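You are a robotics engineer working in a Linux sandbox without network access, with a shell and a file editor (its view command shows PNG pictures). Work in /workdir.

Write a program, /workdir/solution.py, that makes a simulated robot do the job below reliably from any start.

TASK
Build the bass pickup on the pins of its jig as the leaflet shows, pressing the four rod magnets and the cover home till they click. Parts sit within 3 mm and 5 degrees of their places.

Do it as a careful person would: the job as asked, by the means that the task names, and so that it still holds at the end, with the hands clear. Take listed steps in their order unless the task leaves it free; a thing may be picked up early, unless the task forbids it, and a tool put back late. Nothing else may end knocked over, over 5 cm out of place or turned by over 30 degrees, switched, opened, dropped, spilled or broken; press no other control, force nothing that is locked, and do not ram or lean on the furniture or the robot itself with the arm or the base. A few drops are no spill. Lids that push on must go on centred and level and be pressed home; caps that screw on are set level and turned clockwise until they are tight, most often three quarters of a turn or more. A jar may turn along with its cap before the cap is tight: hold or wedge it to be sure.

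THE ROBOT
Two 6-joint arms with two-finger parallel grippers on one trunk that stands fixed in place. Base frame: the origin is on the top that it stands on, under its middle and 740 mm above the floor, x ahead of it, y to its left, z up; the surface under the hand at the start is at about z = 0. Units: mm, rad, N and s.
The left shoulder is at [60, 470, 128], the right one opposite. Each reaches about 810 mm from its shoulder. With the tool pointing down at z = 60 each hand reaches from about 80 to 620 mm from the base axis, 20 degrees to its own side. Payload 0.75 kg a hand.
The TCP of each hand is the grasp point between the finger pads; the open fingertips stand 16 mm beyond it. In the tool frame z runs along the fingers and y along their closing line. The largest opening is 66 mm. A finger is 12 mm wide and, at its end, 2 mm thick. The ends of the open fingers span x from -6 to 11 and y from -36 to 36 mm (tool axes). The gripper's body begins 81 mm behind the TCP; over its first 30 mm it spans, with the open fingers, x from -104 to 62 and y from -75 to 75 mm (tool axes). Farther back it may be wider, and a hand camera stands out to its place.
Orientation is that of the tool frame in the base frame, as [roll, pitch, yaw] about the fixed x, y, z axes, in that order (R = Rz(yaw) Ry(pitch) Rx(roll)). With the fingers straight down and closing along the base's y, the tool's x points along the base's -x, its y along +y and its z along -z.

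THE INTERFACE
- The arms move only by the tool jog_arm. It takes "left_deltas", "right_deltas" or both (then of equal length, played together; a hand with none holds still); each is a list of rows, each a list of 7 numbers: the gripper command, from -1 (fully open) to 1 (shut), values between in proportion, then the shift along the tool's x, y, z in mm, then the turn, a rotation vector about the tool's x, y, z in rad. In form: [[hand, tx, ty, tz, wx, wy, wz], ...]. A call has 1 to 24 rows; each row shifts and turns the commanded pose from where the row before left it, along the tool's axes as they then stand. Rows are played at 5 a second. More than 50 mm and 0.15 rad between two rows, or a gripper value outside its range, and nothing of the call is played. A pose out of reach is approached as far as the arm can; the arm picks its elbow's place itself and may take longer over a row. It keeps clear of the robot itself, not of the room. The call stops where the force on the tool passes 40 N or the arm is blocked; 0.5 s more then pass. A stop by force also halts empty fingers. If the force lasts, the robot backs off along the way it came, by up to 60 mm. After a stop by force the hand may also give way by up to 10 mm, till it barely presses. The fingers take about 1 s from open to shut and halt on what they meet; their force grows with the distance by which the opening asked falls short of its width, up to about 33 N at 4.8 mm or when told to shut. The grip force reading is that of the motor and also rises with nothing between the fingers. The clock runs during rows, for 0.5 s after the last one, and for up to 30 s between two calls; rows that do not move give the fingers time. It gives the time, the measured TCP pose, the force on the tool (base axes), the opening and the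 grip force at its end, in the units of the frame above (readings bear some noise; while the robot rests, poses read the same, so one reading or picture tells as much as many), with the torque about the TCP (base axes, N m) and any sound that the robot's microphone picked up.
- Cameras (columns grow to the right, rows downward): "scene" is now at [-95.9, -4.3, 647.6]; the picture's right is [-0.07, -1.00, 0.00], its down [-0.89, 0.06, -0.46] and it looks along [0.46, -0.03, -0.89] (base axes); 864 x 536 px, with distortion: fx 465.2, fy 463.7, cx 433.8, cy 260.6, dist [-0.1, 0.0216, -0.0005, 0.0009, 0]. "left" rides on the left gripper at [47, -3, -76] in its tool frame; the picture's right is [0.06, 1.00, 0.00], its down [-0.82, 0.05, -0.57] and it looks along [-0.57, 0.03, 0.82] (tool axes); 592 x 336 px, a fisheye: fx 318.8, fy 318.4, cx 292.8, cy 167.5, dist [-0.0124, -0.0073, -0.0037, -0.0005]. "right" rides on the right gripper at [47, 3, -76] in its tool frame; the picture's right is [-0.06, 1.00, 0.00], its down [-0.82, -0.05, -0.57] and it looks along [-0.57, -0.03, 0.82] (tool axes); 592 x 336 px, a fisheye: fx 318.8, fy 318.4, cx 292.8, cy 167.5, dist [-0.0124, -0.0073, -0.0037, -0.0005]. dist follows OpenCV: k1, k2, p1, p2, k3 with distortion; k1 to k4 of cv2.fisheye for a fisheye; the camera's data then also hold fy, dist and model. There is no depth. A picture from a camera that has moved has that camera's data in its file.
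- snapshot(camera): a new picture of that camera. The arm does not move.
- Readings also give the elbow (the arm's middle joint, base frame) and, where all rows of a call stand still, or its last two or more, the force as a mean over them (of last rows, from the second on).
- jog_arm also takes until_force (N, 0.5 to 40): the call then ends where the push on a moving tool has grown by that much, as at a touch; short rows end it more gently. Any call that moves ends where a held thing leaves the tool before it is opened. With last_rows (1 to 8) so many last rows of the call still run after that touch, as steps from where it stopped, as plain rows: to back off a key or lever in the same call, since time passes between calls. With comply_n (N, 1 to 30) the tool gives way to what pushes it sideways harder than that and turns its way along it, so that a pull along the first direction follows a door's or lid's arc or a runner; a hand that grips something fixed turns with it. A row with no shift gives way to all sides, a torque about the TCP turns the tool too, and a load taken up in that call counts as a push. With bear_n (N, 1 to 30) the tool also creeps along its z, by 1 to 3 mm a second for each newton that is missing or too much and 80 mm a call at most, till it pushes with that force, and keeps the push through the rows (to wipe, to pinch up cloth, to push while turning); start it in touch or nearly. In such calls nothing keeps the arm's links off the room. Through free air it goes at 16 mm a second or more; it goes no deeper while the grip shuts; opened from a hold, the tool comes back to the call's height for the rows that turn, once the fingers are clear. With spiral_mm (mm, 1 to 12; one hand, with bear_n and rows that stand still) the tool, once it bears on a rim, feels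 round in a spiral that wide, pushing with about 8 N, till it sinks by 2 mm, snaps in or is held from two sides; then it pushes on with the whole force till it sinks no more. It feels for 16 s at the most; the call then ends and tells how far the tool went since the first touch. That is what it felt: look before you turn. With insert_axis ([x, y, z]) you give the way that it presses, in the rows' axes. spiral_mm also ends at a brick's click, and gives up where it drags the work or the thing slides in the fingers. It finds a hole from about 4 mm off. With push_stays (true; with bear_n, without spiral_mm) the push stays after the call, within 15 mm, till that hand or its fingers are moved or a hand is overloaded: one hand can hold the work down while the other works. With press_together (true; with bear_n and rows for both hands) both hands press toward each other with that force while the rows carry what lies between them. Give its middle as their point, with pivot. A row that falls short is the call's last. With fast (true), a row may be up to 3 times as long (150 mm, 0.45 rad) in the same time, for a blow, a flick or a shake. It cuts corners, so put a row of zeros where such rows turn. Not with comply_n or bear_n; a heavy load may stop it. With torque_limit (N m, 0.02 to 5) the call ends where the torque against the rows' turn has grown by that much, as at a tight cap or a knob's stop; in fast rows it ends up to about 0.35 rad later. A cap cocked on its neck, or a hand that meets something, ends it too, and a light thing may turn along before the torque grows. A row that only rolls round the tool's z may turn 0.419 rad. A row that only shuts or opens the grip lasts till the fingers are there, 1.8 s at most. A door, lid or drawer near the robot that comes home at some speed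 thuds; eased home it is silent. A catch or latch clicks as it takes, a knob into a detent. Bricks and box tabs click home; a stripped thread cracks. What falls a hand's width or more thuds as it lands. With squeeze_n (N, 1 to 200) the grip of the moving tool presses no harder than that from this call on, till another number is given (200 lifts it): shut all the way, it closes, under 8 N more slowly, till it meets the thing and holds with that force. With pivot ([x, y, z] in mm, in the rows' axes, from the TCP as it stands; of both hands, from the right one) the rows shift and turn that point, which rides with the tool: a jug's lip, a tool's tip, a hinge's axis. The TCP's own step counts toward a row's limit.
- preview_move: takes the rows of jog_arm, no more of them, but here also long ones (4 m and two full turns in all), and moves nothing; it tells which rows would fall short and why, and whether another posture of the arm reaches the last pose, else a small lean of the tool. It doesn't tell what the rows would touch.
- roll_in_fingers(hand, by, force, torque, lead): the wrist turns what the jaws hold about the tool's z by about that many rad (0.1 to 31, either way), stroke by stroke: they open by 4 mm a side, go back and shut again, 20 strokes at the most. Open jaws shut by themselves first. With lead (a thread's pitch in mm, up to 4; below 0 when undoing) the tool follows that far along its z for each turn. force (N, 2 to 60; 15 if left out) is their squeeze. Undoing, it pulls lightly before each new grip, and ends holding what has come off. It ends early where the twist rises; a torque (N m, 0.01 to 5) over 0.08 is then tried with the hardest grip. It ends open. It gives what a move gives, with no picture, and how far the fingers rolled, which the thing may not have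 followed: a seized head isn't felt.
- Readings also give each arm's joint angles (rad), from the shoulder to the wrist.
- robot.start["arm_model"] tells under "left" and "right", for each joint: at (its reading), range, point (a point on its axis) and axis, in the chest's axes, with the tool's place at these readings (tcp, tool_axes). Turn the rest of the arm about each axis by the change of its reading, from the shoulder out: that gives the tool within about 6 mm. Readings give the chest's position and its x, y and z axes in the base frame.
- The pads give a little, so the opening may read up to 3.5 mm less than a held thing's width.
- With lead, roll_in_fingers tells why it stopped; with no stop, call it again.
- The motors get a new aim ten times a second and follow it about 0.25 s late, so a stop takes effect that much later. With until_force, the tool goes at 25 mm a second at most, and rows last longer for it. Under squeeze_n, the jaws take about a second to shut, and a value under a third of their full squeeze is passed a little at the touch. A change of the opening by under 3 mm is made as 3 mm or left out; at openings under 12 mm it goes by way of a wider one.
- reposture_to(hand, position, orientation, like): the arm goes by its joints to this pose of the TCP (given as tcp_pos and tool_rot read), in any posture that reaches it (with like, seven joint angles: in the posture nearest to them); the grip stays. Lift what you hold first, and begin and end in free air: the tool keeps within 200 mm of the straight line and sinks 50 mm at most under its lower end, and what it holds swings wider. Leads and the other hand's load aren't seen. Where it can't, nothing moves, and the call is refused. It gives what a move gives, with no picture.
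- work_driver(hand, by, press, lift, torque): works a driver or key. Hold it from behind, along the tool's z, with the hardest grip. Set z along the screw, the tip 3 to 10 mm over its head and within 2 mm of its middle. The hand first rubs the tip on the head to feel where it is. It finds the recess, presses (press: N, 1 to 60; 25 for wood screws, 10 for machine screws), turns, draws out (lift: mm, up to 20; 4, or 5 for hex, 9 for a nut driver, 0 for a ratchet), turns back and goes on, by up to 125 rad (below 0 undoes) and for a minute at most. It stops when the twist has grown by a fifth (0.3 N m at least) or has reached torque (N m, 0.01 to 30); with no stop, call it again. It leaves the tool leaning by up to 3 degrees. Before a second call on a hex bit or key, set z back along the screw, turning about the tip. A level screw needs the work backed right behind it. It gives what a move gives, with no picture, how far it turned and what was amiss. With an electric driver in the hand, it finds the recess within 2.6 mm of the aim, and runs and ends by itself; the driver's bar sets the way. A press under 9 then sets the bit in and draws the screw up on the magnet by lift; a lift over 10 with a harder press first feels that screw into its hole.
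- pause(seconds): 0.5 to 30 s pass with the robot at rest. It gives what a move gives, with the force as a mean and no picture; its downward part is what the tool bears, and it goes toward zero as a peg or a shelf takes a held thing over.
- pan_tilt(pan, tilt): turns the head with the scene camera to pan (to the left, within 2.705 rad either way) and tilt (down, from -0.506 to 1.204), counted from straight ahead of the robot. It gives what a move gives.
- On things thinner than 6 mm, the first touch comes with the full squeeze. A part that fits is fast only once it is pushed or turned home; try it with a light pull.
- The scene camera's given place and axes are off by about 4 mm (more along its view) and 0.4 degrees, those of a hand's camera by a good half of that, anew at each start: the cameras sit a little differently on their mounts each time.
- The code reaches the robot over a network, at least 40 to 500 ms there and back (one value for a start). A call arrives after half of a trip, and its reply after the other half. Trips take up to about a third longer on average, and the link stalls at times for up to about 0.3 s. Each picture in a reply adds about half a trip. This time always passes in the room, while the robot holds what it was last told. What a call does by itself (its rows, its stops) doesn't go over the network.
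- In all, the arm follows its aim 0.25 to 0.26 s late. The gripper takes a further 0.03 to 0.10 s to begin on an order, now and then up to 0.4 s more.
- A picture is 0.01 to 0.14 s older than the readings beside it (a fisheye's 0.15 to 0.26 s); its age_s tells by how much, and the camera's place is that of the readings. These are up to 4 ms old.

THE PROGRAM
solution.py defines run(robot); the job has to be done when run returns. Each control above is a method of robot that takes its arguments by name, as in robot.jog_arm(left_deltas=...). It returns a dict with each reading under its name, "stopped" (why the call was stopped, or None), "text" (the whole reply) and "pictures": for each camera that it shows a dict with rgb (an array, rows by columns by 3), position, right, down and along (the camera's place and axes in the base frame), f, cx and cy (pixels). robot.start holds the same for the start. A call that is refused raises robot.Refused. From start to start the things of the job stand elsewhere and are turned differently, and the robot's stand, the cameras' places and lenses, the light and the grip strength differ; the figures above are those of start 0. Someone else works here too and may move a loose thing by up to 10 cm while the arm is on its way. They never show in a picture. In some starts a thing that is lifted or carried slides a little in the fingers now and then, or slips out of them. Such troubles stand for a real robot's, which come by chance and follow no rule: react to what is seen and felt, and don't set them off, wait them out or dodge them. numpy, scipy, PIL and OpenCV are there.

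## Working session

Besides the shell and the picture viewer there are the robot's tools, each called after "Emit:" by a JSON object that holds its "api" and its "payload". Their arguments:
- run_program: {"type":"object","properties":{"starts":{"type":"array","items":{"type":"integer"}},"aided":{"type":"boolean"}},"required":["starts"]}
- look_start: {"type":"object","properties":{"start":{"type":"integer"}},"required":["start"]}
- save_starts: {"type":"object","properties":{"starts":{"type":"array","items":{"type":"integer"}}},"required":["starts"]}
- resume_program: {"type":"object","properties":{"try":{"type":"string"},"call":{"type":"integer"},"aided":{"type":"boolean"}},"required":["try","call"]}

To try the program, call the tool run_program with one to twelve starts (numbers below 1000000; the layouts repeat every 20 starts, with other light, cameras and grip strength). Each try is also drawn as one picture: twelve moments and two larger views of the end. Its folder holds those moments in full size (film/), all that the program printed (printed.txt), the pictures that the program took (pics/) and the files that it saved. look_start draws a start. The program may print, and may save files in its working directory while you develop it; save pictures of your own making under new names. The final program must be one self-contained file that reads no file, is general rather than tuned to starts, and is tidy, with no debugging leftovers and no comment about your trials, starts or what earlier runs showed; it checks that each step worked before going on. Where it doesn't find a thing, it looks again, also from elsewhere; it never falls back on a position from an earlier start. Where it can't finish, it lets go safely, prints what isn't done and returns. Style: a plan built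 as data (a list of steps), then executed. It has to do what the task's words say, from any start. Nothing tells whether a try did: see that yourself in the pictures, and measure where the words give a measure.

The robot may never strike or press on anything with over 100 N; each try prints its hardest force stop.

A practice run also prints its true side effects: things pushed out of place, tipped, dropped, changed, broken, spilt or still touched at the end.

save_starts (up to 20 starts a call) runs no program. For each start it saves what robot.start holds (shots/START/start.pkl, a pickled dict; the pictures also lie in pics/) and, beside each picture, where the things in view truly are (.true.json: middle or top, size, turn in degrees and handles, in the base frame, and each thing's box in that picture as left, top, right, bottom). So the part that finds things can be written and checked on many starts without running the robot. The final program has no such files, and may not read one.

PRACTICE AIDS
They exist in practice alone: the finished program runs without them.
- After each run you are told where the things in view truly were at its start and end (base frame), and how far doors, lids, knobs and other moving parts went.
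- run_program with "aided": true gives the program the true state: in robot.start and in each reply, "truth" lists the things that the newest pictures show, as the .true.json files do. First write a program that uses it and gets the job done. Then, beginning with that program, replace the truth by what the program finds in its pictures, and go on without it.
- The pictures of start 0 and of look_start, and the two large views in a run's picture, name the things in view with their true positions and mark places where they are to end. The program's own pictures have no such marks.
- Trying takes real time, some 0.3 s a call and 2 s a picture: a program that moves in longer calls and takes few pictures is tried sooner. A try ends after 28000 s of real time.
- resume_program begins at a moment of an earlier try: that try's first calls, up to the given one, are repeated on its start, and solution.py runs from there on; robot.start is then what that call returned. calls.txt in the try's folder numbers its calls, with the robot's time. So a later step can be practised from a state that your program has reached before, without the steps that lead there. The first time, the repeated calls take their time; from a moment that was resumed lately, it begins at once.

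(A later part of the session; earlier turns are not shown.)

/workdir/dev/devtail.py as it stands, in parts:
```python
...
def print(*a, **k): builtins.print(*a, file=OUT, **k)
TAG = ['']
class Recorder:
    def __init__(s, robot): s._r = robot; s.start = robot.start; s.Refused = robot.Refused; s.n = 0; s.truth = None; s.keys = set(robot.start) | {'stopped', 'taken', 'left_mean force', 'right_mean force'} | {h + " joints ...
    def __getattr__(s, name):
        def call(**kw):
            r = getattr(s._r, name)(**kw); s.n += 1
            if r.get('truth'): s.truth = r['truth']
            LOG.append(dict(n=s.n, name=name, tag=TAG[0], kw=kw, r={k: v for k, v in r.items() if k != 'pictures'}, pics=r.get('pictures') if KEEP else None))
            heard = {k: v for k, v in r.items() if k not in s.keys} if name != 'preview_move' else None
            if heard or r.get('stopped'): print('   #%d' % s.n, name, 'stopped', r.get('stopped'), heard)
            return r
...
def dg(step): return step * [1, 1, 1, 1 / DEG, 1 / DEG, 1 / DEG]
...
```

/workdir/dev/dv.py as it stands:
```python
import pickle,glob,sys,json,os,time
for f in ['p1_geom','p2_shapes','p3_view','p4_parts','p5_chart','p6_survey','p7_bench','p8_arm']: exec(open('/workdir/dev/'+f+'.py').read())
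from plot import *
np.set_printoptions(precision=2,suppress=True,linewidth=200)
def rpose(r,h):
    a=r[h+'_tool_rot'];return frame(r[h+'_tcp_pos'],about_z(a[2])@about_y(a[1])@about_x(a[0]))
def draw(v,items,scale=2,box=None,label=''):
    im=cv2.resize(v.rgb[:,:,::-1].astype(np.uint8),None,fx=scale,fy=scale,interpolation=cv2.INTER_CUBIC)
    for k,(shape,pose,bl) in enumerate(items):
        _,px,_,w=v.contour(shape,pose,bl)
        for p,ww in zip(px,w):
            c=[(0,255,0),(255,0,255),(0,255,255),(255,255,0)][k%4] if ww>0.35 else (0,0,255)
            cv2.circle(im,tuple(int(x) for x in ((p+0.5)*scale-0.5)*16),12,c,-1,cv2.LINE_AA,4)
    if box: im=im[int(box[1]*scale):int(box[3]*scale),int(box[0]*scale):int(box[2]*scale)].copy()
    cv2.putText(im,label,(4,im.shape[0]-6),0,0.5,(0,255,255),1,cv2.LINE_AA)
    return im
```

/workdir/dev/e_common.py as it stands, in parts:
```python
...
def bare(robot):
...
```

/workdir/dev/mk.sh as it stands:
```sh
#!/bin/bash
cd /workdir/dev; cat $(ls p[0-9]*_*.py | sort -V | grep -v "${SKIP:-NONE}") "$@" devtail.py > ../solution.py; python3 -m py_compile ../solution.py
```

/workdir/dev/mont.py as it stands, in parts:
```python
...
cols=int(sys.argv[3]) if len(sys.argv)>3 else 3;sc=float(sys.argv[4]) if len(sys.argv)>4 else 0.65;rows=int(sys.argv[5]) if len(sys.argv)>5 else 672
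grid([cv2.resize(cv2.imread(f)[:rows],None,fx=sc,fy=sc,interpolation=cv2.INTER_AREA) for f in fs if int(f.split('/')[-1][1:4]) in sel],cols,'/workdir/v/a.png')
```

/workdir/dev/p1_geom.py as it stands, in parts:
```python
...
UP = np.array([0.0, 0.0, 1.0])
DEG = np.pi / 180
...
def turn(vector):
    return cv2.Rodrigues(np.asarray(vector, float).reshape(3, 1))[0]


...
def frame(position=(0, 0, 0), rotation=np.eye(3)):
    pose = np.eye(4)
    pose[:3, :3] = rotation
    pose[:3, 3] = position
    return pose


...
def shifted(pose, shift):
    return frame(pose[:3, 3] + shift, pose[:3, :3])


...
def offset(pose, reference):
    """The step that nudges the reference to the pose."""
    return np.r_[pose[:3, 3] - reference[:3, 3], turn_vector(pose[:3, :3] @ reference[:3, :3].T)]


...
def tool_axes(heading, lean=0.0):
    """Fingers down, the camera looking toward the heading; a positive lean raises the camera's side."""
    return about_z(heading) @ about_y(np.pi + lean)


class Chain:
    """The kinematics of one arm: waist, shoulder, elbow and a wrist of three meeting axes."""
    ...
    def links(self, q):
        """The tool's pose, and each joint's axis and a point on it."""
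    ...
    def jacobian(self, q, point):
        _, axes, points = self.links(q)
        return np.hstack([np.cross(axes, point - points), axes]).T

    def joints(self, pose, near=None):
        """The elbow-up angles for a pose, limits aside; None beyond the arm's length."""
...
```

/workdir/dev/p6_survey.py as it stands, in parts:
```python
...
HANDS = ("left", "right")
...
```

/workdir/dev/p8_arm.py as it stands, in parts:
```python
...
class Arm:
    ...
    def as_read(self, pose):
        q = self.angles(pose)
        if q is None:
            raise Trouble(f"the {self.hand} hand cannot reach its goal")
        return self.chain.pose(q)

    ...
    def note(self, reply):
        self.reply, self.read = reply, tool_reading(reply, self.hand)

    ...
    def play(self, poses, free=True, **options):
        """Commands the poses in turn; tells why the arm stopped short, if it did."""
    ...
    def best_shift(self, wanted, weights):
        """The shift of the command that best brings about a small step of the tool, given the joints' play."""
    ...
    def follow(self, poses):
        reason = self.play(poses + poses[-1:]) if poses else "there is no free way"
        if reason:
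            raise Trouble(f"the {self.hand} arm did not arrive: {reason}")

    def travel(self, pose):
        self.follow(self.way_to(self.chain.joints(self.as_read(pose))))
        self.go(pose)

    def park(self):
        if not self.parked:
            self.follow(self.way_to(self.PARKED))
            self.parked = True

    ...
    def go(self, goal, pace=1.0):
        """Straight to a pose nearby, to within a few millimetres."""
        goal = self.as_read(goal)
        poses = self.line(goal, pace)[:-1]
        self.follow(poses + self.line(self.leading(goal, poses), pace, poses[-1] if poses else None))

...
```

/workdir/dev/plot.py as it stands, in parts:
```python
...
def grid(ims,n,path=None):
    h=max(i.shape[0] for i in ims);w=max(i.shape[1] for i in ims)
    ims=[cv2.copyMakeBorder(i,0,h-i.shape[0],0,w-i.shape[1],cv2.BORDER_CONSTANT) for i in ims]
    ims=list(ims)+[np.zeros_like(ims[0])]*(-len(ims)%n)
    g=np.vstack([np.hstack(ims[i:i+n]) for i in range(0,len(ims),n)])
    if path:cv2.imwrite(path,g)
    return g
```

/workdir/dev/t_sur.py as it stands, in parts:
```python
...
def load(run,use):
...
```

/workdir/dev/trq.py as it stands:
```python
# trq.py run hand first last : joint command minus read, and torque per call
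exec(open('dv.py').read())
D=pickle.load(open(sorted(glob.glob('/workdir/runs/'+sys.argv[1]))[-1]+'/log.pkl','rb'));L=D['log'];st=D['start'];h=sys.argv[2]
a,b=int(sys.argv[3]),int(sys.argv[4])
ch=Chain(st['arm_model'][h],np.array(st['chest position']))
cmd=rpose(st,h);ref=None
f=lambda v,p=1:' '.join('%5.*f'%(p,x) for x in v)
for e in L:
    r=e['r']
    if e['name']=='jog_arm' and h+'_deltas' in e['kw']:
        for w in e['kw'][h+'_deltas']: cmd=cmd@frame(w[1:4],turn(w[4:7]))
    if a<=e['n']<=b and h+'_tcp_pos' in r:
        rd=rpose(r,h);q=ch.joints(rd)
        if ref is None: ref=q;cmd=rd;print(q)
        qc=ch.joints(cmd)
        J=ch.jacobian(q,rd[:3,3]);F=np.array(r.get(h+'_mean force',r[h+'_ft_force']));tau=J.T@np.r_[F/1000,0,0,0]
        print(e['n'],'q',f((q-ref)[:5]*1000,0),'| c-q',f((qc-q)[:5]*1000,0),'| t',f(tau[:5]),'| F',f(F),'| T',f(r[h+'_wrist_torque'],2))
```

```bash
cd /workdir/dev; cat > t10.py <<'E'
exec(open('dv.py').read())
ims=[]
for run in sys.argv[1:]:
    D=pickle.load(open(sorted(glob.glob('/workdir/runs/'+run))[-1]+'/log.pkl','rb'));L=D['log'];st=D['start']
    ch={h:Chain(st['arm_model'][h],np.array(st['chest position'])) for h in HANDS}
    cmd={h:rpose(st,h) for h in HANDS};seqs=[];last=None
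    for e in L:
        r=e['r']
        if e['name']!='jog_arm': continue
        h='left' if 'left_deltas' in e['kw'] else 'right'
        for w in e['kw'][h+'_deltas']: cmd[h]=cmd[h]@frame(w[1:4],turn(w[4:7]))
        rd=rpose(r,h);q=ch[h].joints(rd);J=ch[h].jacobian(q,rd[:3,3]);F=np.array(r[h+'_ft_force'])/1000;T=np.array(r[h+'_wrist_torque'])
        w=ch[h].links(q)[2][4]
        row=np.r_[(ch[h].joints(cmd[h])-q),J.T@np.r_[F,T],ch[h].jacobian(q,w).T@np.r_[F,0,0,0]]
        if e['tag']=='steer':
            if last!='steer': seqs.append([])
            seqs[-1].append(row)
        last=e['tag']
    X=np.vstack([np.array(S)-np.mean(S,axis=0) for S in seqs if len(S)>3])
    for nm,o in(('tcp',6),('wrist',12)):
        print(run,nm)
        for j in range(6):
            k,res=np.linalg.lstsq(X[:,:6],X[:,o+j],rcond=None)[:2];print('  ',np.round(k),'res %.2f of %.2f'%(np.sqrt(res[0]/len(X)),X[:,o+j].std()))
            if nm=='wrist' and j==2: break
E
python3 t10.py 018_start102 018_start118
```

```text
018_start102 tcp
   [-117.   -2.  -20.   62.  -16.   64.] res 0.25 of 0.32
   [  26.  -49. -138.  -52.  -19.  -27.] res 0.41 of 0.76
   [  45.   -7. -297.  -12.  -76.  -35.] res 0.64 of 1.41
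   [  3.   3.   6. -16.   4. -24.] res 0.11 of 0.13
   [   5.   31. -132.   16.  -62.    5.] res 0.40 of 0.71
   [ 1. -1. -1. -6. -2. -3.] res 0.03 of 0.03
018_start102 wrist
   [-82.  -4. -12.  30. -10.  33.] res 0.19 of 0.25
   [ 20. -69.   5. -66.  48. -32.] res 0.26 of 0.54
   [  39.  -28. -154.  -26.  -10.  -40.] res 0.32 of 0.78
018_start118 tcp
   [-98.  -9. -15. -10. -16.  31.] res 0.26 of 0.34
   [ -28.  -50. -159.  -26.  -48.   -3.] res 0.43 of 0.79
   [ -81.  -11. -319.   49. -102.   50.] res 0.70 of 1.52
   [  9.  -0.   4. -14.   1. -33.] res 0.12 of 0.14
   [ -26.   35. -135.   15.  -68.   17.] res 0.42 of 0.77
   [-3.  1.  0. -4.  1.  1.] res 0.03 of 0.03
018_start118 wrist
   [-69.  -4.  -3. -20.  -5.   7.] res 0.21 of 0.27
   [  6. -78. -14. -42.  25. -23.] res 0.24 of 0.52
   [ -47.  -38. -174.   33.  -29.   30.] res 0.36 of 0.84
```

```bash
cd /workdir/dev; cat >> p8_arm.py <<'E'

    def touch(self, goal, step=1.5, beyond=6.0):
        """Sinks straight over the goal till something holds the tool up; tells whether anything did."""
        goal, lag = self.as_read(goal), 0.0
        for _ in range(30):
            error, before = offset(goal, self.read), self.read[2, 3]
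            if error[2] > beyond:
                break
            error[2:] = -step, 0, 0, 0
            shift = self.best_shift(error, np.diag([1, 1, 0.7, 15, 15, 15]))
            self.follow([shifted(self.command, shift)])
            lag = lag + 1 if before - self.read[2, 3] < 0.25 * step else 0
            if lag == 2:
                return True
        return False
E
cat > e_stiff.py <<'E'
def run(robot):
    arms = bare(robot); rng = np.random.default_rng(1)
    for hand, x, y, heading, lean in (('right', 400, -100, 90, 0), ('right', 420, -60, 270, 45), ('right', 300, -120, 200, 0), ('left', 220, 30, 270, 0)):
        arm = arms[hand]
        for a in arms.values():
            if a is not arm: a.park()
        T = frame([x, y, 16], tool_axes(heading * DEG, lean * DEG))
        arm.asked = 0
        TAG[0] = 'travel'; arm.travel(shifted(T, 70 * UP)); arm.go(shifted(T, 20 * UP))
        TAG[0] = 'touch'; print(arm.touch(T, 2, 30), arm.read[:3, 3], arm.force); T0 = arm.read; C0 = arm.command
        TAG[0] = 'press'
        for z in (5, 10, 15, 20, 25):
            arm.play([shifted(C0, -z * UP)] * 3, free=False); print('  ', z, dg(offset(arm.read, T0)), arm.force)
        for k in range(14):
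            arm.play([shifted(C0, rng.uniform([-8, -8, -30], [8, 8, -12]))] * 3, free=False)
        TAG[0] = 'lift'; arm.play([C0]); arm.go(shifted(T0, 30 * UP)); arm.go(shifted(T0, 10 * UP))
        TAG[0] = 'touch'; print(arm.touch(T0, 2, 30), arm.read[:3, 3], arm.force); T0 = arm.read
        TAG[0] = 'bear'
        for f in (10, 20):
            arm.play([arm.command] * 8, free=False, bear_n=f, insert_axis=(arm.read[:3, :3].T @ -UP).tolist()); print('   bear', f, dg(offset(arm.read, T0)), arm.force, arm.reply['time'])
            arm.note(robot.pause(seconds=1)); print('     after', dg(offset(arm.read, T0)), arm.force)
        TAG[0] = 'lift'; arm.go(shifted(T0, 60 * UP)); arm.go(shifted(T0, 60 * UP))
E
./mk.sh e_common.py e_stiff.py
```

```text
(no output)
```

Emit:
{"api": "run_program", "payload": {"starts": [118], "aided": true}}

```text
start 118: the program ran to its end; ended at 306 s after 241 calls; force stops 31, the hardest at 62 N; side effects: none; picture: runs/020_start118/film.png
truly, at the start (base frame, mm): long bobbin plate middle [231.0, 178.0, 17.0], turned -77.0 degrees; copper coil middle [392.0, -301.0, 6.0], turned 19.0 degrees; short bobbin plate middle [309.0, 195.0, 17.0], turned -77.0 degrees; rod magnet middle [167.0, -288.0, 5.0], turned 17.0 degrees; rod magnet middle [379.0, -204.0, 5.0], turned 147.0 degrees; rod magnet middle [442.0, -249.0, 5.0], turned -87.0 degrees; rod magnet middle [210.0, -76.0, 5.0], turned 118.0 degrees; oval pickup cover middle [254.0, -360.0, 8.0], turned -4.0 degrees; ribbed parts board middle [270.0, 186.0, 8.0], turned -77.0 degrees; magnet rack middle [250.0, -240.0, 7.0], turned -90.0 degrees; leaflet middle [592.0, -9.0, 133.0], turned -89.0 degrees
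truly, at the end (base frame, mm): long bobbin plate middle [231.0, 178.0, 17.0], turned -77.0 degrees; copper coil middle [392.0, -301.0, 6.0], turned 19.0 degrees; short bobbin plate middle [309.0, 195.0, 17.0], turned -77.0 degrees; rod magnet middle [167.0, -288.0, 5.0], turned 17.0 degrees; rod magnet middle [379.0, -204.0, 5.0], turned 147.0 degrees; rod magnet middle [442.0, -249.0, 5.0], turned -87.0 degrees; rod magnet middle [210.0, -76.0, 5.0], turned 118.0 degrees; oval pickup cover middle [254.0, -360.0, 8.0], turned -4.0 degrees; ribbed parts board middle [270.0, 186.0, 8.0], turned -77.0 degrees; magnet rack middle [250.0, -240.0, 7.0], turned -90.0 degrees; leaflet middle [592.0, -9.0, 133.0], turned -89.0 degrees
```

```bash
cd /workdir/runs; cat 020_start118/out.txt | cut -c1-220
```

```text
True [399.6 -99.7  15.2] [ 2.6  5.6 13.1]
   5 [ 0.    0.   -0.1   0.17 -0.18  0.  ] [ 1.2   2.49 18.28]
   10 [-0.1  0.  -0.2  0.4 -0.3 -0. ] [-1.84 -0.37 22.76]
   15 [-0.1  -0.1  -0.2   0.51 -0.36 -0.  ] [-4.58 -3.29 28.1 ]
   20 [-0.1  -0.1  -0.4   0.57 -0.47  0.11] [-7.79 -6.55 34.63]
   #26 jog_arm stopped stopped in row 3 (right hand): the force on the tool passed its limit at 49 N (the readings are from after the stop); the commanded pose is now the measured one {'stops so far': '1, the hardest at 
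   25 [-1.9   0.2   0.6   0.57 -0.3   0.17] [-9.71 -7.66 38.44]
   #27 jog_arm stopped stopped in row 3 (right hand): the force on the tool passed its limit at 40 N (the readings are from after the stop); the commanded pose is now the measured one {'stops so far': '2, the hardest at 
   #28 jog_arm stopped None {'stops so far': '2, the hardest at 49 N'}
   #29 jog_arm stopped None {'stops so far': '2, the hardest at 49 N'}
   #30 jog_arm stopped None {'stops so far': '2, the hardest at 49 N'}
   #31 jog_arm stopped None {'stops so far': '2, the hardest at 49 N'}
   #32 jog_arm stopped None {'stops so far': '2, the hardest at 49 N'}
   #33 jog_arm stopped None {'stops so far': '2, the hardest at 49 N'}
   #34 jog_arm stopped None {'stops so far': '2, the hardest at 49 N'}
   #35 jog_arm stopped None {'stops so far': '2, the hardest at 49 N'}
   #36 jog_arm stopped None {'stops so far': '2, the hardest at 49 N'}
   #37 jog_arm stopped None {'stops so far': '2, the hardest at 49 N'}
   #38 jog_arm stopped None {'stops so far': '2, the hardest at 49 N'}
   #39 jog_arm stopped None {'stops so far': '2, the hardest at 49 N'}
   #40 jog_arm stopped None {'stops so far': '2, the hardest at 49 N'}
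   #41 jog_arm stopped None {'stops so far': '2, the hardest at 49 N'}
   #42 jog_arm stopped None {'stops so far': '2, the hardest at 49 N'}
   #43 jog_arm stopped None {'stops so far': '2, the hardest at 49 N'}
   #44 jog_arm stopped None {'stops so far': '2, the hardest at 49 N'}
   #45 jog_arm stopped None {'stops so far': '2, the hardest at 49 N'}
   #46 jog_arm stopped None {'stops so far': '2, the hardest at 49 N'}
   #47 jog_arm stopped None {'stops so far': '2, the hardest at 49 N'}
   #48 jog_arm stopped None {'stops so far': '2, the hardest at 49 N'}
   #49 jog_arm stopped None {'stops so far': '2, the hardest at 49 N'}
   #50 jog_arm stopped None {'stops so far': '2, the hardest at 49 N'}
   #51 jog_arm stopped None {'stops so far': '2, the hardest at 49 N'}
   #52 jog_arm stopped None {'stops so far': '2, the hardest at 49 N'}
   #53 jog_arm stopped None {'stops so far': '2, the hardest at 49 N'}
   #54 jog_arm stopped None {'stops so far': '2, the hardest at 49 N'}
   #55 jog_arm stopped None {'stops so far': '2, the hardest at 49 N'}
True [400.1 -99.6  15.4] [ 4.4  3.3 17. ]
   #56 jog_arm stopped None {'stops so far': '2, the hardest at 49 N'}
   bear 10 [-0.2   0.    0.1   0.11  0.   -0.  ] [ 3.06  2.75 13.48] 69.2
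   #57 pause stopped None {'stops so far': '2, the hardest at 49 N'}
     after [-0.2   0.    0.1   0.11  0.   -0.  ] [ 2.85  2.45 12.35]
   #58 jog_arm stopped None {'stops so far': '2, the hardest at 49 N'}
   bear 20 [-0.1  -0.1  -0.1   0.34 -0.29 -0.  ] [-0.29 -1.02 21.53] 73.1
   #59 pause stopped None {'stops so far': '2, the hardest at 49 N'}
     after [-0.1  -0.1  -0.1   0.34 -0.29 -0.  ] [-1.53 -2.22 21.9 ]
   #60 jog_arm stopped None {'stops so far': '2, the hardest at 49 N'}
   #61 jog_arm stopped None {'stops so far': '2, the hardest at 49 N'}
   #63 jog_arm stopped None {'stops so far': '2, the hardest at 49 N'}
   #64 jog_arm stopped None {'stops so far': '2, the hardest at 49 N'}
   #65 jog_arm stopped None {'stops so far': '2, the hardest at 49 N'}
   #66 jog_arm stopped None {'stops so far': '2, the hardest at 49 N'}
   #67 jog_arm stopped None {'stops so far': '2, the hardest at 49 N'}
   #68 jog_arm stopped None {'stops so far': '2, the hardest at 49 N'}
   #69 jog_arm stopped None {'stops so far': '2, the hardest at 49 N'}
   #70 jog_arm stopped None {'stops so far': '2, the hardest at 49 N'}
   #71 jog_arm stopped None {'stops so far': '2, the hardest at 49 N'}
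   #72 jog_arm stopped None {'stops so far': '2, the hardest at 49 N'}
   #73 jog_arm stopped None {'stops so far': '2, the hardest at 49 N'}
   #74 jog_arm stopped None {'stops so far': '2, the hardest at 49 N'}
   #75 jog_arm stopped None {'stops so far': '2, the hardest at 49 N'}
   #76 jog_arm stopped None {'stops so far': '2, the hardest at 49 N'}
   #77 jog_arm stopped None {'stops so far': '2, the hardest at 49 N'}
   #78 jog_arm stopped None {'stops so far': '2, the hardest at 49 N'}
   #79 jog_arm stopped None {'stops so far': '2, the hardest at 49 N'}
   #80 jog_arm stopped None {'stops so far': '2, the hardest at 49 N'}
   #81 jog_arm stopped None {'stops so far': '2, the hardest at 49 N'}
   #82 jog_arm stopped None {'stops so far': '2, the hardest at 49 N'}
   #83 jog_arm stopped None {'stops so far': '2, the hardest at 49 N'}
   #84 jog_arm stopped None {'stops so far': '2, the hardest at 49 N'}
   #85 jog_arm stopped None {'stops so far': '2, the hardest at 49 N'}
   #86 jog_arm stopped None {'stops so far': '2, the hardest at 49 N'}
True [420.6 -59.5   7.9] [ 7.6  5.9 11.3]
   #87 jog_arm stopped None {'stops so far': '2, the hardest at 49 N'}
   5 [ 0.3   0.    0.    0.   -0.08 -0.2 ] [ 1.28  0.24 16.69]
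   #88 jog_arm stopped None {'stops so far': '2, the hardest at 49 N'}
   10 [ 1.8   0.2   0.8   0.4   0.01 -0.86] [-0.24 -1.92 22.39]
   #89 jog_arm stopped None {'stops so far': '2, the hardest at 49 N'}
   15 [ 3.3   0.4   1.5   0.8   0.13 -1.48] [-2.79 -5.4  28.71]
   #90 jog_arm stopped None {'stops so far': '2, the hardest at 49 N'}
   20 [ 4.7   0.4   2.1   1.09  0.28 -2.  ] [-5.64 -7.41 33.01]
   #91 jog_arm stopped stopped in row 3 (right hand): the force on the tool passed its limit at 43 N (the readings are from after the stop); the commanded pose is now the measured one {'stops so far': '3, the hardest at 
   25 [ 6.6   0.    3.6   1.43  0.47 -2.71] [ -9.46 -10.83  36.44]
   #92 jog_arm stopped None {'stops so far': '3, the hardest at 49 N'}
   #93 jog_arm stopped None {'stops so far': '3, the hardest at 49 N'}
   #94 jog_arm stopped None {'stops so far': '3, the hardest at 49 N'}
   #95 jog_arm stopped None {'stops so far': '3, the hardest at 49 N'}
   #96 jog_arm stopped None {'stops so far': '3, the hardest at 49 N'}
   #97 jog_arm stopped stopped in row 3 (right hand): the force on the tool passed its limit at 40 N (the readings are from after the stop); the commanded pose is now the measured one {'stops so far': '4, the hardest at 
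   #98 jog_arm stopped None {'stops so far': '4, the hardest at 49 N'}
   #99 jog_arm stopped stopped in row 3 (right hand): the force on the tool passed its limit at 40 N (the readings are from after the stop); the commanded pose is now the measured one {'stops so far': '5, the hardest at 
   #100 jog_arm stopped None {'stops so far': '5, the hardest at 49 N'}
   #101 jog_arm stopped None {'stops so far': '5, the hardest at 49 N'}
   #102 jog_arm stopped None {'stops so far': '5, the hardest at 49 N'}
   #103 jog_arm stopped None {'stops so far': '5, the hardest at 49 N'}
   #104 jog_arm stopped None {'stops so far': '5, the hardest at 49 N'}
   #105 jog_arm stopped stopped in row 3 (right hand): the force on the tool passed its limit at 44 N (the readings are from after the stop); the commanded pose is now the measured one {'stops so far': '6, the hardest at
   #106 jog_arm stopped None {'stops so far': '6, the hardest at 49 N'}
   #107 jog_arm stopped None {'stops so far': '6, the hardest at 49 N'}
   #108 jog_arm stopped None {'stops so far': '6, the hardest at 49 N'}
   #109 jog_arm stopped None {'stops so far': '6, the hardest at 49 N'}
   #110 jog_arm stopped None {'stops so far': '6, the hardest at 49 N'}
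   #111 jog_arm stopped None {'stops so far': '6, the hardest at 49 N'}
   #112 jog_arm stopped None {'stops so far': '6, the hardest at 49 N'}
   #113 jog_arm stopped None {'stops so far': '6, the hardest at 49 N'}
   #114 jog_arm stopped None {'stops so far': '6, the hardest at 49 N'}
   #115 jog_arm stopped None {'stops so far': '6, the hardest at 49 N'}
   #116 jog_arm stopped None {'stops so far': '6, the hardest at 49 N'}
   #117 jog_arm stopped None {'stops so far': '6, the hardest at 49 N'}
   #118 jog_arm stopped None {'stops so far': '6, the hardest at 49 N'}
   #119 jog_arm stopped None {'stops so far': '6, the hardest at 49 N'}
   #120 jog_arm stopped None {'stops so far': '6, the hardest at 49 N'}
   #121 jog_arm stopped None {'stops so far': '6, the hardest at 49 N'}
True [422.6 -59.2  12.2] [-1.1  0.8 26.1]
   #122 jog_arm stopped None {'stops so far': '6, the hardest at 49 N'}
   bear 10 [-2.2  -0.2  -1.2  -0.78 -0.54  0.94] [ 3.02  6.77 14.22] 150.2
   #123 pause stopped None {'stops so far': '6, the hardest at 49 N'}
     after [-2.2  -0.3  -1.1  -0.72 -0.53  0.94] [ 2.57  6.27 13.98]
   #124 jog_arm stopped None {'stops so far': '6, the hardest at 49 N'}
   bear 20 [-0.1  -0.5  -0.1  -0.11 -0.16  0.06] [-1.26  1.04 22.31] 154.0
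   #125 pause stopped None {'stops so far': '6, the hardest at 49 N'}
     after [-0.3  -0.5  -0.1  -0.22 -0.24  0.15] [-0.77  3.25 20.9 ]
   #126 jog_arm stopped None {'stops so far': '6, the hardest at 49 N'}
   #127 jog_arm stopped None {'stops so far': '6, the hardest at 49 N'}
   #129 jog_arm stopped None {'stops so far': '6, the hardest at 49 N'}
   #130 jog_arm stopped None {'stops so far': '6, the hardest at 49 N'}
   #131 jog_arm stopped None {'stops so far': '6, the hardest at 49 N'}
   #132 jog_arm stopped None {'stops so far': '6, the hardest at 49 N'}
   #133 jog_arm stopped None {'stops so far': '6, the hardest at 49 N'}
   #134 jog_arm stopped None {'stops so far': '6, the hardest at 49 N'}
   #135 jog_arm stopped None {'stops so far': '6, the hardest at 49 N'}
   #136 jog_arm stopped None {'stops so far': '6, the hardest at 49 N'}
   #137 jog_arm stopped None {'stops so far': '6, the hardest at 49 N'}
   #138 jog_arm stopped None {'stops so far': '6, the hardest at 49 N'}
   #139 jog_arm stopped None {'stops so far': '6, the hardest at 49 N'}
   #140 jog_arm stopped None {'stops so far': '6, the hardest at 49 N'}
   #141 jog_arm stopped None {'stops so far': '6, the hardest at 49 N'}
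   #142 jog_arm stopped None {'stops so far': '6, the hardest at 49 N'}
   #143 jog_arm stopped None {'stops so far': '6, the hardest at 49 N'}
   #144 jog_arm stopped None {'stops so far': '6, the hardest at 49 N'}
   #145 jog_arm stopped None {'stops so far': '6, the hardest at 49 N'}
   #146 jog_arm stopped None {'stops so far': '6, the hardest at 49 N'}
True [ 300.  -120.1   15.6] [-5.6 -9.7 15.1]
   #147 jog_arm stopped None {'stops so far': '6, the hardest at 49 N'}
   5 [ 0.    0.   -0.1   0.    0.   -0.06] [ -8.71 -12.89  22.85]
   #148 jog_arm stopped None {'stops so far': '6, the hardest at 49 N'}
   10 [ 0.    0.1  -0.2  -0.    0.   -0.29] [-10.05 -14.67  33.42]
   #149 jog_arm stopped stopped in row 2 (right hand): the force on the tool passed its limit at 48 N (the readings are from after the stop); the commanded pose is now the measured one {'stops so far': '7, the hardest at
   15 [ 0.    0.    0.2  -0.    0.   -0.29] [1.1 2.6 3.8]
   #150 jog_arm stopped stopped in row 3 (right hand): the force on the tool passed its limit at 51 N (the readings are from after the stop); the commanded pose is now the measured one {'stops so far': '8, the hardest at
   20 [-0.3   0.4   0.3   0.44 -0.39 -0.4 ] [ -8.8  -10.47  33.99]
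   #151 jog_arm stopped stopped in row 3 (right hand): the force on the tool passed its limit at 45 N (the readings are from after the stop); the commanded pose is now the measured one {'stops so far': '9, the hardest at
   25 [-0.2   0.4   0.3   0.53 -0.3  -0.57] [-11.68 -15.52  32.39]
   #152 jog_arm stopped None {'stops so far': '9, the hardest at 51 N'}
   #153 jog_arm stopped stopped in row 2 (right hand): the force on the tool passed its limit at 54 N (the readings are from after the stop); the commanded pose is now the measured one {'stops so far': '10, the hardest a
   #154 jog_arm stopped stopped in row 3 (right hand): the force on the tool passed its limit at 40 N (the readings are from after the stop); the commanded pose is now the measured one {'stops so far': '11, the hardest a
   #155 jog_arm stopped stopped in row 3 (right hand): the force on the tool passed its limit at 45 N (the readings are from after the stop); the commanded pose is now the measured one {'stops so far': '12, the hardest a
   #156 jog_arm stopped stopped in row 3 (right hand): the force on the tool passed its limit at 41 N (the readings are from after the stop); the commanded pose is now the measured one {'stops so far': '13, the hardest a
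   #157 jog_arm stopped stopped in row 3 (right hand): the force on the tool passed its limit at 48 N (the readings are from after the stop); the commanded pose is now the measured one {'stops so far': '14, the hardest a
   #158 jog_arm stopped stopped in row 3 (right hand): the force on the tool passed its limit at 40 N (the readings are from after the stop); the commanded pose is now the measured one {'stops so far': '15, the hardest a
   #159 jog_arm stopped stopped in row 3 (right hand): the force on the tool passed its limit at 62 N (the readings are from after the stop); the commanded pose is now the measured one {'stops so far': '16, the hardest a
   #160 jog_arm stopped stopped in row 3 (right hand): the force on the tool passed its limit at 46 N (the readings are from after the stop); the commanded pose is now the measured one {'stops so far': '17, the hardest a
   #161 jog_arm stopped None {'stops so far': '17, the hardest at 62 N'}
   #162 jog_arm stopped stopped in row 3 (right hand): the force on the tool passed its limit at 42 N (the readings are from after the stop); the commanded pose is now the measured one {'stops so far': '18, the hardest a
   #163 jog_arm stopped stopped in row 3 (right hand): the force on the tool passed its limit at 43 N (the readings are from after the stop); the commanded pose is now the measured one {'stops so far': '19, the hardest a
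   #164 jog_arm stopped stopped in row 3 (right hand): the force on the tool passed its limit at 40 N (the readings are from after the stop); the commanded pose is now the measured one {'stops so far': '20, the hardest a
   #165 jog_arm stopped stopped in row 3 (right hand): the force on the tool passed its limit at 47 N (the readings are from after the stop); the commanded pose is now the measured one {'stops so far': '21, the hardest a
   #166 jog_arm stopped None {'stops so far': '21, the hardest at 62 N'}
   #167 jog_arm stopped None {'stops so far': '21, the hardest at 62 N'}
   #168 jog_arm stopped None {'stops so far': '21, the hardest at 62 N'}
   #169 jog_arm stopped None {'stops so far': '21, the hardest at 62 N'}
   #170 jog_arm stopped None {'stops so far': '21, the hardest at 62 N'}
   #171 jog_arm stopped None {'stops so far': '21, the hardest at 62 N'}
   #172 jog_arm stopped None {'stops so far': '21, the hardest at 62 N'}
   #173 jog_arm stopped None {'stops so far': '21, the hardest at 62 N'}
   #174 jog_arm stopped None {'stops so far': '21, the hardest at 62 N'}
   #175 jog_arm stopped None {'stops so far': '21, the hardest at 62 N'}
   #176 jog_arm stopped None {'stops so far': '21, the hardest at 62 N'}
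   #177 jog_arm stopped None {'stops so far': '21, the hardest at 62 N'}
   #178 jog_arm stopped None {'stops so far': '21, the hardest at 62 N'}
True [ 300.2 -120.3   15.9] [ -7.7 -10.3   8.9]
   #179 jog_arm stopped None {'stops so far': '21, the hardest at 62 N'}
   bear 10 [0.1 0.2 0.  0.  0.  0. ] [ -8.48 -11.37  13.21] 223.4
   #180 pause stopped None {'stops so far': '21, the hardest at 62 N'}
     after [0.2 0.4 0.  0.  0.  0. ] [ -7.94 -10.53  10.72]
   #181 jog_arm stopped None {'stops so far': '21, the hardest at 62 N'}
   bear 20 [ 0.2   0.5  -0.1   0.05  0.02 -0.  ] [-6.55 -9.07 22.7 ] 227.3
   #182 pause stopped None {'stops so far': '21, the hardest at 62 N'}
     after [ 0.2   0.5  -0.1   0.05  0.02 -0.  ] [-6.24 -8.52 19.43]
   #183 jog_arm stopped None {'stops so far': '21, the hardest at 62 N'}
   #184 jog_arm stopped None {'stops so far': '21, the hardest at 62 N'}
   #186 jog_arm stopped None {'stops so far': '21, the hardest at 62 N'}
   #187 jog_arm stopped None {'stops so far': '21, the hardest at 62 N'}
   #189 jog_arm stopped None {'stops so far': '21, the hardest at 62 N'}
   #190 jog_arm stopped None {'stops so far': '21, the hardest at 62 N'}
   #191 jog_arm stopped None {'stops so far': '21, the hardest at 62 N'}
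   #192 jog_arm stopped None {'stops so far': '21, the hardest at 62 N'}
   #193 jog_arm stopped None {'stops so far': '21, the hardest at 62 N'}
   #194 jog_arm stopped None {'stops so far': '21, the hardest at 62 N'}
   #195 jog_arm stopped None {'stops so far': '21, the hardest at 62 N'}
   #196 jog_arm stopped None {'stops so far': '21, the hardest at 62 N'}
   #197 jog_arm stopped None {'stops so far': '21, the hardest at 62 N'}
   #198 jog_arm stopped None {'stops so far': '21, the hardest at 62 N'}
   #199 jog_arm stopped None {'stops so far': '21, the hardest at 62 N'}
   #200 jog_arm stopped None {'stops so far': '21, the hardest at 62 N'}
   #201 jog_arm stopped None {'stops so far': '21, the hardest at 62 N'}
   #202 jog_arm stopped None {'stops so far': '21, the hardest at 62 N'}
   #203 jog_arm stopped None {'stops so far': '21, the hardest at 62 N'}
   #204 jog_arm stopped None {'stops so far': '21, the hardest at 62 N'}
True [220.3  30.3  16. ] [ 0.5  0.2 16.8]
   #205 jog_arm stopped None {'stops so far': '21, the hardest at 62 N'}
   5 [-0.1   0.    0.   -0.17 -0.07  0.06] [-0.32  4.15 22.66]
   #206 jog_arm stopped None {'stops so far': '21, the hardest at 62 N'}
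   10 [-0.1   0.    0.1  -0.4  -0.18  0.  ] [-2.14  8.24 29.1 ]
   #207 jog_arm stopped None {'stops so far': '21, the hardest at 62 N'}
   15 [-0.1   0.1   0.1  -0.34 -0.18  0.12] [-3.44 13.97 36.41]
   #208 jog_arm stopped stopped in row 2 (left hand): the force on the tool passed its limit at 50 N (the readings are from after the stop); the commanded pose is now the measured one {'stops so far': '22, the hardest at
   20 [-2.1  -0.1  -0.2  -0.29  0.11  0.11] [-0.7  2.  -0.5]
   #209 jog_arm stopped stopped in row 3 (left hand): the force on the tool passed its limit at 47 N (the readings are from after the stop); the commanded pose is now the measured one {'stops so far': '23, the hardest at
   25 [-1.6  -0.4   0.1  -0.86 -0.07  0.34] [-5.81 12.83 35.02]
   #210 jog_arm stopped stopped in row 3 (left hand): the force on the tool passed its limit at 48 N (the readings are from after the stop); the commanded pose is now the measured one {'stops so far': '24, the hardest at
   #211 jog_arm stopped stopped in row 3 (left hand): the force on the tool passed its limit at 41 N (the readings are from after the stop); the commanded pose is now the measured one {'stops so far': '25, the hardest at
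   #212 jog_arm stopped None {'stops so far': '25, the hardest at 62 N'}
   #213 jog_arm stopped None {'stops so far': '25, the hardest at 62 N'}
   #214 jog_arm stopped stopped in row 3 (left hand): the force on the tool passed its limit at 50 N (the readings are from after the stop); the commanded pose is now the measured one {'stops so far': '26, the hardest at
   #215 jog_arm stopped stopped in row 3 (left hand): the force on the tool passed its limit at 49 N (the readings are from after the stop); the commanded pose is now the measured one {'stops so far': '27, the hardest at
   #216 jog_arm stopped stopped in row 3 (left hand): the force on the tool passed its limit at 44 N (the readings are from after the stop); the commanded pose is now the measured one {'stops so far': '28, the hardest at
   #217 jog_arm stopped stopped in row 3 (left hand): the force on the tool passed its limit at 45 N (the readings are from after the stop); the commanded pose is now the measured one {'stops so far': '29, the hardest at
   #218 jog_arm stopped stopped in row 3 (left hand): the force on the tool passed its limit at 41 N (the readings are from after the stop); the commanded pose is now the measured one {'stops so far': '30, the hardest at
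   #219 jog_arm stopped None {'stops so far': '30, the hardest at 62 N'}
   #220 jog_arm stopped stopped in row 2 (left hand): the force on the tool passed its limit at 45 N (the readings are from after the stop); the commanded pose is now the measured one {'stops so far': '31, the hardest at
   #221 jog_arm stopped None {'stops so far': '31, the hardest at 62 N'}
   #222 jog_arm stopped None {'stops so far': '31, the hardest at 62 N'}
   #223 jog_arm stopped None {'stops so far': '31, the hardest at 62 N'}
   #224 jog_arm stopped None {'stops so far': '31, the hardest at 62 N'}
   #225 jog_arm stopped None {'stops so far': '31, the hardest at 62 N'}
   #226 jog_arm stopped None {'stops so far': '31, the hardest at 62 N'}
   #227 jog_arm stopped None {'stops so far': '31, the hardest at 62 N'}
   #228 jog_arm stopped None {'stops so far': '31, the hardest at 62 N'}
   #229 jog_arm stopped None {'stops so far': '31, the hardest at 62 N'}
   #230 jog_arm stopped None {'stops so far': '31, the hardest at 62 N'}
   #231 jog_arm stopped None {'stops so far': '31, the hardest at 62 N'}
   #232 jog_arm stopped None {'stops so far': '31, the hardest at 62 N'}
   #233 jog_arm stopped None {'stops so far': '31, the hardest at 62 N'}
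   #234 jog_arm stopped None {'stops so far': '31, the hardest at 62 N'}
   #235 jog_arm stopped None {'stops so far': '31, the hardest at 62 N'}
True [220.3  29.7  16.1] [-5.4 11.3  6.8]
   #236 jog_arm stopped None {'stops so far': '31, the hardest at 62 N'}
   bear 10 [ 0.2  -0.3   0.    0.   -0.06 -0.  ] [-5.65 12.28 12.03] 297.5
   #237 pause stopped None {'stops so far': '31, the hardest at 62 N'}
     after [ 0.3  -0.6   0.   -0.06 -0.06 -0.06] [-5.67 12.21 11.15]
   #238 jog_arm stopped None {'stops so far': '31, the hardest at 62 N'}
   bear 20 [ 0.3  -0.7  -0.1  -0.06 -0.06 -0.06] [-6.87 16.2  22.17] 301.4
   #239 pause stopped None {'stops so far': '31, the hardest at 62 N'}
     after [ 0.4  -0.7  -0.1  -0.06 -0.06 -0.06] [-7.07 16.34 19.  ]
   #240 jog_arm stopped None {'stops so far': '31, the hardest at 62 N'}
   #241 jog_arm stopped None {'stops so far': '31, the hardest at 62 N'}
```

```bash
cd /workdir/dev; sed -i "s/'stopped', 'taken',/'stopped', 'taken', 'stops so far',/; s/'stopped', r.get('stopped'), heard)/str(r.get('stopped'))[:110], heard)/" devtail.py; for a in "right 21 25" "right 86 90" "right 146 148" "left 204 207"; do python3 trq.py '020*' $a | cut -c1-140; done
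```

```text
[ 0.83  0.64  1.33 -0.    1.17 -0.74]
21 q     0     0     0     0     0 | c-q     0     0     0     0     0 | t   0.9  -7.2  -5.5   0.3  -1.2 | F   2.6   5.6  13.1 | T -0.31  0.
22 q     0    -3     5    -0    -7 | c-q    -0    10    -0     0    -5 | t   0.4  -9.5  -5.9   0.1  -0.5 | F   1.2   2.5  18.3 | T -0.36  0.
23 q    -0    -6    11     1   -14 | c-q     0    20    -1    -1   -10 | t   0.6 -11.3  -5.8   0.2   0.3 | F  -1.8  -0.4  22.8 | T -0.43  0.
24 q    -1    -7    14     2   -18 | c-q     1    29     0    -2   -19 | t   0.6 -13.5  -6.0   0.2   1.1 | F  -4.6  -3.3  28.1 | T -0.50  0.
25 q    -0    -8    17     1   -21 | c-q     0    38     2    -1   -27 | t   0.7 -16.3  -6.4   0.2   1.9 | F  -7.8  -6.5  34.6 | T -0.60  0.
[0.64 0.6  1.68 1.17 0.66 1.3 ]
86 q     0     0     0     0     0 | c-q     0     0     0     0     0 | t  -1.0  -7.2  -6.8   1.7  -0.9 | F   7.6   5.9  11.3 | T -1.47  0.
87 q     1    -1     1     2    -4 | c-q    -1    12    -1    11    -0 | t  -0.4  -9.1  -5.7   1.5   0.3 | F   1.3   0.2  16.7 | T -2.53  0.
88 q    -1    -1     3    18    -9 | c-q     1    23    -3    10     0 | t  -0.6 -11.8  -6.7   1.7   0.7 | F  -0.2  -1.9  22.4 | T -3.41  0.
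89 q    -2    -1     5    32   -13 | c-q     2    35    -4     9     0 | t  -0.8 -14.8  -7.3   1.9   1.3 | F  -2.8  -5.4  28.7 | T -4.44  0.
90 q    -4    -1     5    42   -15 | c-q     4    46    -5    13    -2 | t  -0.4 -16.7  -7.6   2.0   2.0 | F  -5.6  -7.4  33.0 | T -5.03  0.
[ 0.97  0.41  1.75  0.    0.99 -2.52]
146 q     0     0     0     0     0 | c-q     0     0     0     0     0 | t  -0.4  -5.2   0.3  -0.1   2.2 | F  -5.6  -9.7  15.1 | T -0.15  0
147 q     0     0     0    -0    -0 | c-q    -0     9     4     0   -13 | t  -0.0  -7.9  -0.1  -0.0   3.1 | F  -8.7 -12.9  22.9 | T -0.31  0
148 q     0     1    -0    -0    -0 | c-q    -0    18     9     0   -27 | t  -0.0 -12.2  -1.9  -0.0   3.5 | F -10.1 -14.7  33.4 | T -0.62  0
[ 1.22  0.53  1.53  0.    1.08 -0.35]
204 q     0     0     0     0     0 | c-q     0     0     0     0     0 | t  -0.3  -7.9  -4.4  -0.1  -0.0 | F   0.5   0.2  16.8 | T  0.46  0
205 q     0    -2     4    -0    -5 | c-q    -0    10     1     0    -8 | t  -0.5 -10.2  -4.6  -0.2   0.8 | F  -0.3   4.2  22.7 | T  0.62  0
206 q     0    -5     8    -1   -11 | c-q    -0    21     0     1   -14 | t  -0.4 -12.7  -4.8  -0.1   1.6 | F  -2.1   8.2  29.1 | T  0.73  0
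207 q     1    -5     8    -1   -10 | c-q    -1    30     4     1   -28 | t  -0.7 -15.4  -4.8  -0.3   2.8 | F  -3.4  14.0  36.4 | T  0.94  0
```

```bash
cd /workdir/dev; cat > zoom.py <<'E'
import sys,glob,cv2,numpy as np,pickle
from plot import grid
# zoom.py run calls x0 y0 x1 y1 scale cols [gamma]: raw crops of the snapshots
L=pickle.load(open(sorted(glob.glob('/workdir/runs/'+sys.argv[1]))[-1]+'/log.pkl','rb'))['log']
ns=[int(x) for x in sys.argv[2].split(',')];x0,y0,x1,y1=map(int,sys.argv[3:7]);sc=float(sys.argv[7]);g=float(sys.argv[9]) if len(sys.argv)>9 else 1
ims=[]
for e in L:
    if e['n'] in ns:
        im=np.asarray(list(e['pics'].values())[0]['rgb'])[y0:y1,x0:x1,::-1]
        im=cv2.resize((255*(im/255)**g).astype(np.uint8),None,fx=sc,fy=sc,interpolation=cv2.INTER_CUBIC);cv2.putText(im,str(e['n']),(4,16),0,0.6,(0,255,0),2);ims.append(im)
grid(ims,int(sys.argv[8]),'/workdir/v/a.png')
E
python3 zoom.py '019*' 110,113,118,133,157,164,171,180 245 60 325 170 4.5 4 0.7
```

```text
(no output)
```

View /workdir/v/a.png

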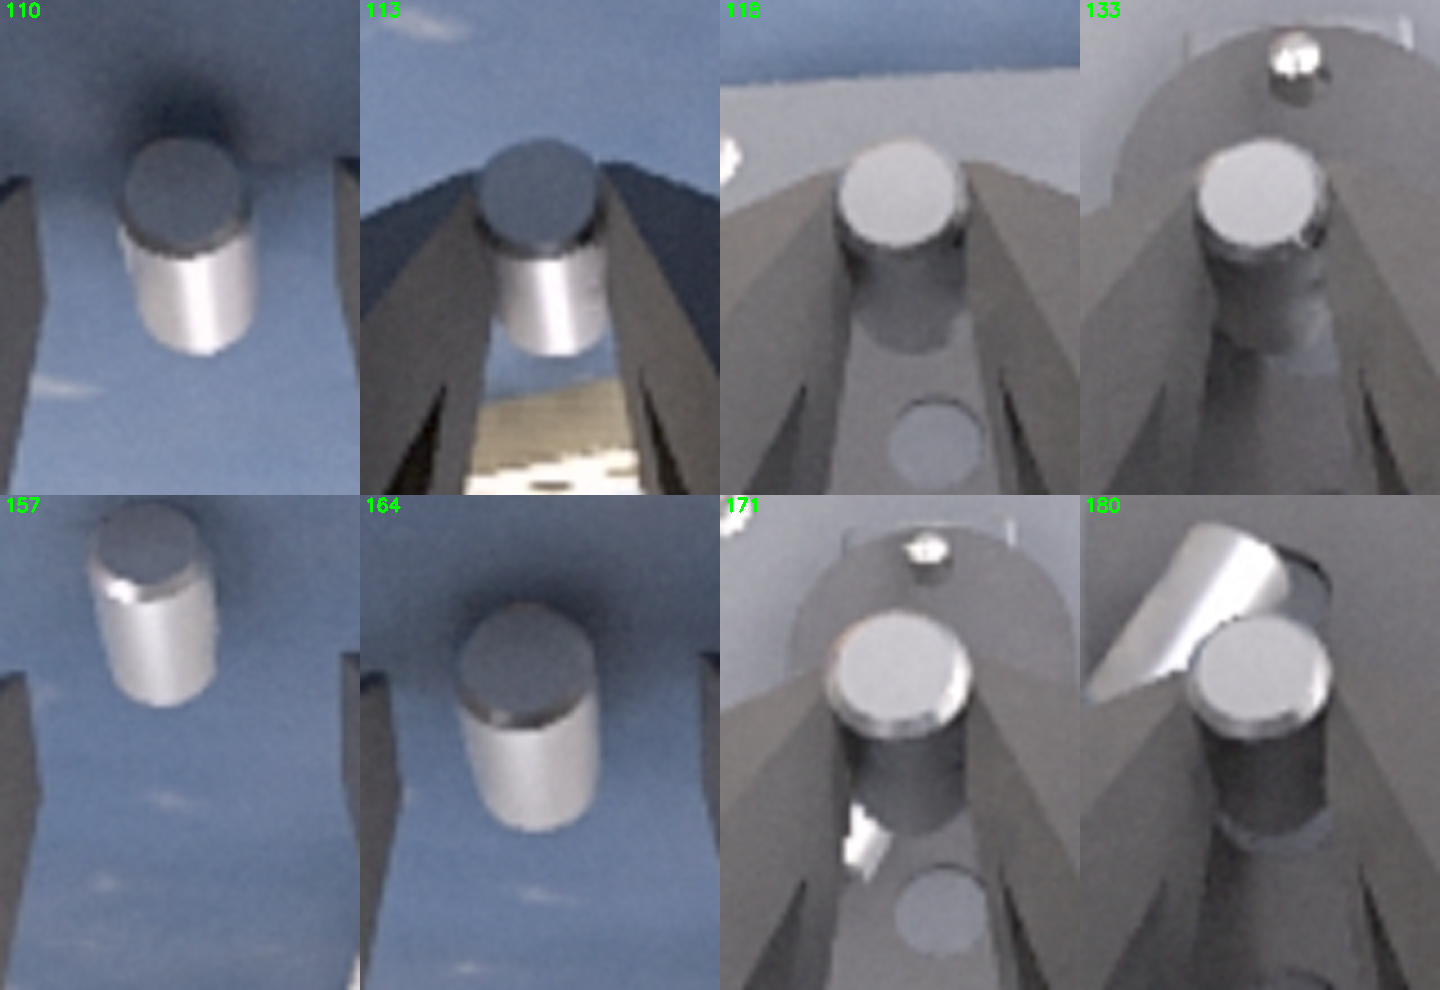

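```bash
cd /workdir/dev; cat t_sur.py; cat e_views.py | head -32
```

```text
from dv import *
def fingers(w):
    out=[]
    for s in(1,-1):
        P=[[x,s*(w/2+y),16-d] for d in(0,60) for x in(8.3+0.19*d,-1.6-0.35*d) for y in(0.1*d*(x<0),2+0.46*d)]
        out.append(hull(np.array(P)))
        out.append(hull(np.array([[x,s*(w/2+y),z] for x in(-25,22) for y in(6,45) for z in(-16,-60)])))
    return out
JG={'009_start4':(314,29),'009_start10':(274,35),'009_start11':(325,-28)}
KN={'long bobbin plate':LONG_PLATE,'short bobbin plate':SHORT_PLATE,'copper coil':COIL,'oval pickup cover':COVER}
def load(run,use):
    d=pickle.load(open('../runs/'+run+'/log.pkl','rb'));st=d['start']
    ch={h:Chain(st['arm_model'][h],np.array(st['chest position'])) for h in HANDS}
    mo={h:inverse(rpose(st,h))@View(st['pictures'][h]).pose for h in HANDS}
    S=Survey(ch,mo);S.first_jig=flat(*JG[run],0,np.pi/2)
    for h in HANDS[::-1]:
        E=[e for e in d['log'] if 'pic' in e and e['tag']=='jig' and e['h']==h]
        for e in ([E[i%len(E)] for i in use] if use else E):
            v=View(e['pic']);q=ch[h].joints(v.pose@inverse(mo[h]));pr,ra=S.expect(h,q);sp=S.doubt(ra)
            f=v.locate(JIG.shape,pr,sp,moved_solids(fingers(66),inverse(S.mount(h))))
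            if f.match>0.5:S.add(h,q,f,pr,sp)
            else:print('bad',f.match)
    return d,S,ch,mo
if __name__=='__main__':
  for run in JG:
    for use in([0,2,-1,-4],None):
        d,S,ch,mo=load(run,use);print(run,use,'jig',S.jig[:3,3],yaw_of(S.jig)/DEG)
        sc=np.r_[np.ones(6)/DEG,1,1,1,np.ones(3)/DEG]
        for i,h in enumerate(HANDS):print('  ',h,S.errors[12*i:][:12]*sc,np.sqrt(np.diag(S.spread))[12*i+6:][:3])
        tr={t['name']:t for t in [e for e in d['log'] if e['tag']=='scene'][0]['truth']}
        for n,k in KN.items():
            o=[]
            for e in d['log']:
                if 'pic' in e and e['tag']==n:
                    h=e['h'];v=View(e['pic']);q=ch[h].joints(v.pose@inverse(mo[h]));t=tr[n];W=flat(*t['centre'][:2],t['foot_top_z'][0],t['yaw']*DEG)
                    pr,ra=S.expect(h,q,W);f=v.locate(k.shape,pr,spread_of(5,2),moved_solids(fingers(66),inverse(S.mount(h))))
                    if f.match>0.6:o.append(offset(S.camera(h,q)@f.pose,W)*[1,1,1,1/DEG,1/DEG,1/DEG])
            if o and not use or o and n[0]=='c':print('     ',n[:5],len(o),np.mean(o,0),np.std(o,0))
def run_(robot):
    R=A(robot,'right');L=A(robot,'left')
    L.park();R.park();print(robot.pan_tilt(pan=0,tilt=1.05)['head pan, tilt']);R.snap('scene','scene')
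    tr=LOG[-1]['truth'];T={t['name']:t for t in tr}
    jig={-95.9:(376,-64),-102.2:(314,29),-97.2:(274,35),-103.8:(325,-28),-98.1:(361,-68)}
    J=np.array(jig[round(robot.start['pictures']['scene']['position'][0],1)],float)
    def views(a,tag,xy,z,vs):
        for yaw,lean,d in vs:
            Rm=tool_axes(yaw*DEG,lean*DEG)
            tip=np.r_[xy,z]-Rm@np.array([-0.45*d,0,d])
            tip[2]=max(tip[2],z+25+0.5*abs(lean))
            if a.go(frame(tip-Rm[:,2]*16,Rm),tag): a.snap(tag)
    def over(a,xy):
        a.go(shifted(a.cmd,[0,0,max(0,110-a.cmd[2,3])]),'up',0)
        az=np.arctan2(*(xy-a.k.shoulder[:2])[::-1]);far=norm(xy-a.k.shoulder[:2])>520
        return a.go(frame(np.r_[xy,120],tool_axes(az,-0.4 if far else 0)),'over',0)
    for a,s in((R,1),(L,-1)):
        over(a,np.array([230,-s*200.]))
        for g in(-1,-0.5,0,0.4,0.72,1,-1):
            a.g=g;a.play([a.cmd]*7);a.snap('finger')
        if over(a,J):
            views(a,'jig',J,30,[(s*y,l,d) for y,l,d in[(0,0,70),(45,0,50),(90,0,50),(90,-25,50),(135,0,50),(-20,20,50),(-60,20,50),(-90,20,40),(-90,45,40),(-60,45,40),(-120,40,40),(-90,0,60),(30,-25,50),(90,-38,40)]])
        names=['copper coil','oval pickup cover','magnet rack'] if s>0 else ['long bobbin plate','short bobbin plate']
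        for t in [T[n] for n in names]+[t for t in tr if t['name']=='rod magnet' and t['centre'][0]<400 and s>0][:2]:
            xy=np.array(t['centre'][:2])
            if not over(a,xy): continue
            az=np.arctan2(*(xy-a.k.shoulder[:2])[::-1])/DEG
            y=az+wrap(t['yaw']-az+(90 if t['name']=='rod magnet' else 0),180)
            views(a,t['name'],xy,15,[(y,0,60),(y,0,25),(y,-30,30),(y+60,0,30),(y-90,15,30),(y+180*np.sign(az-y),30,30)])
        over(a,np.array([230,-s*300.]));a.park()
```

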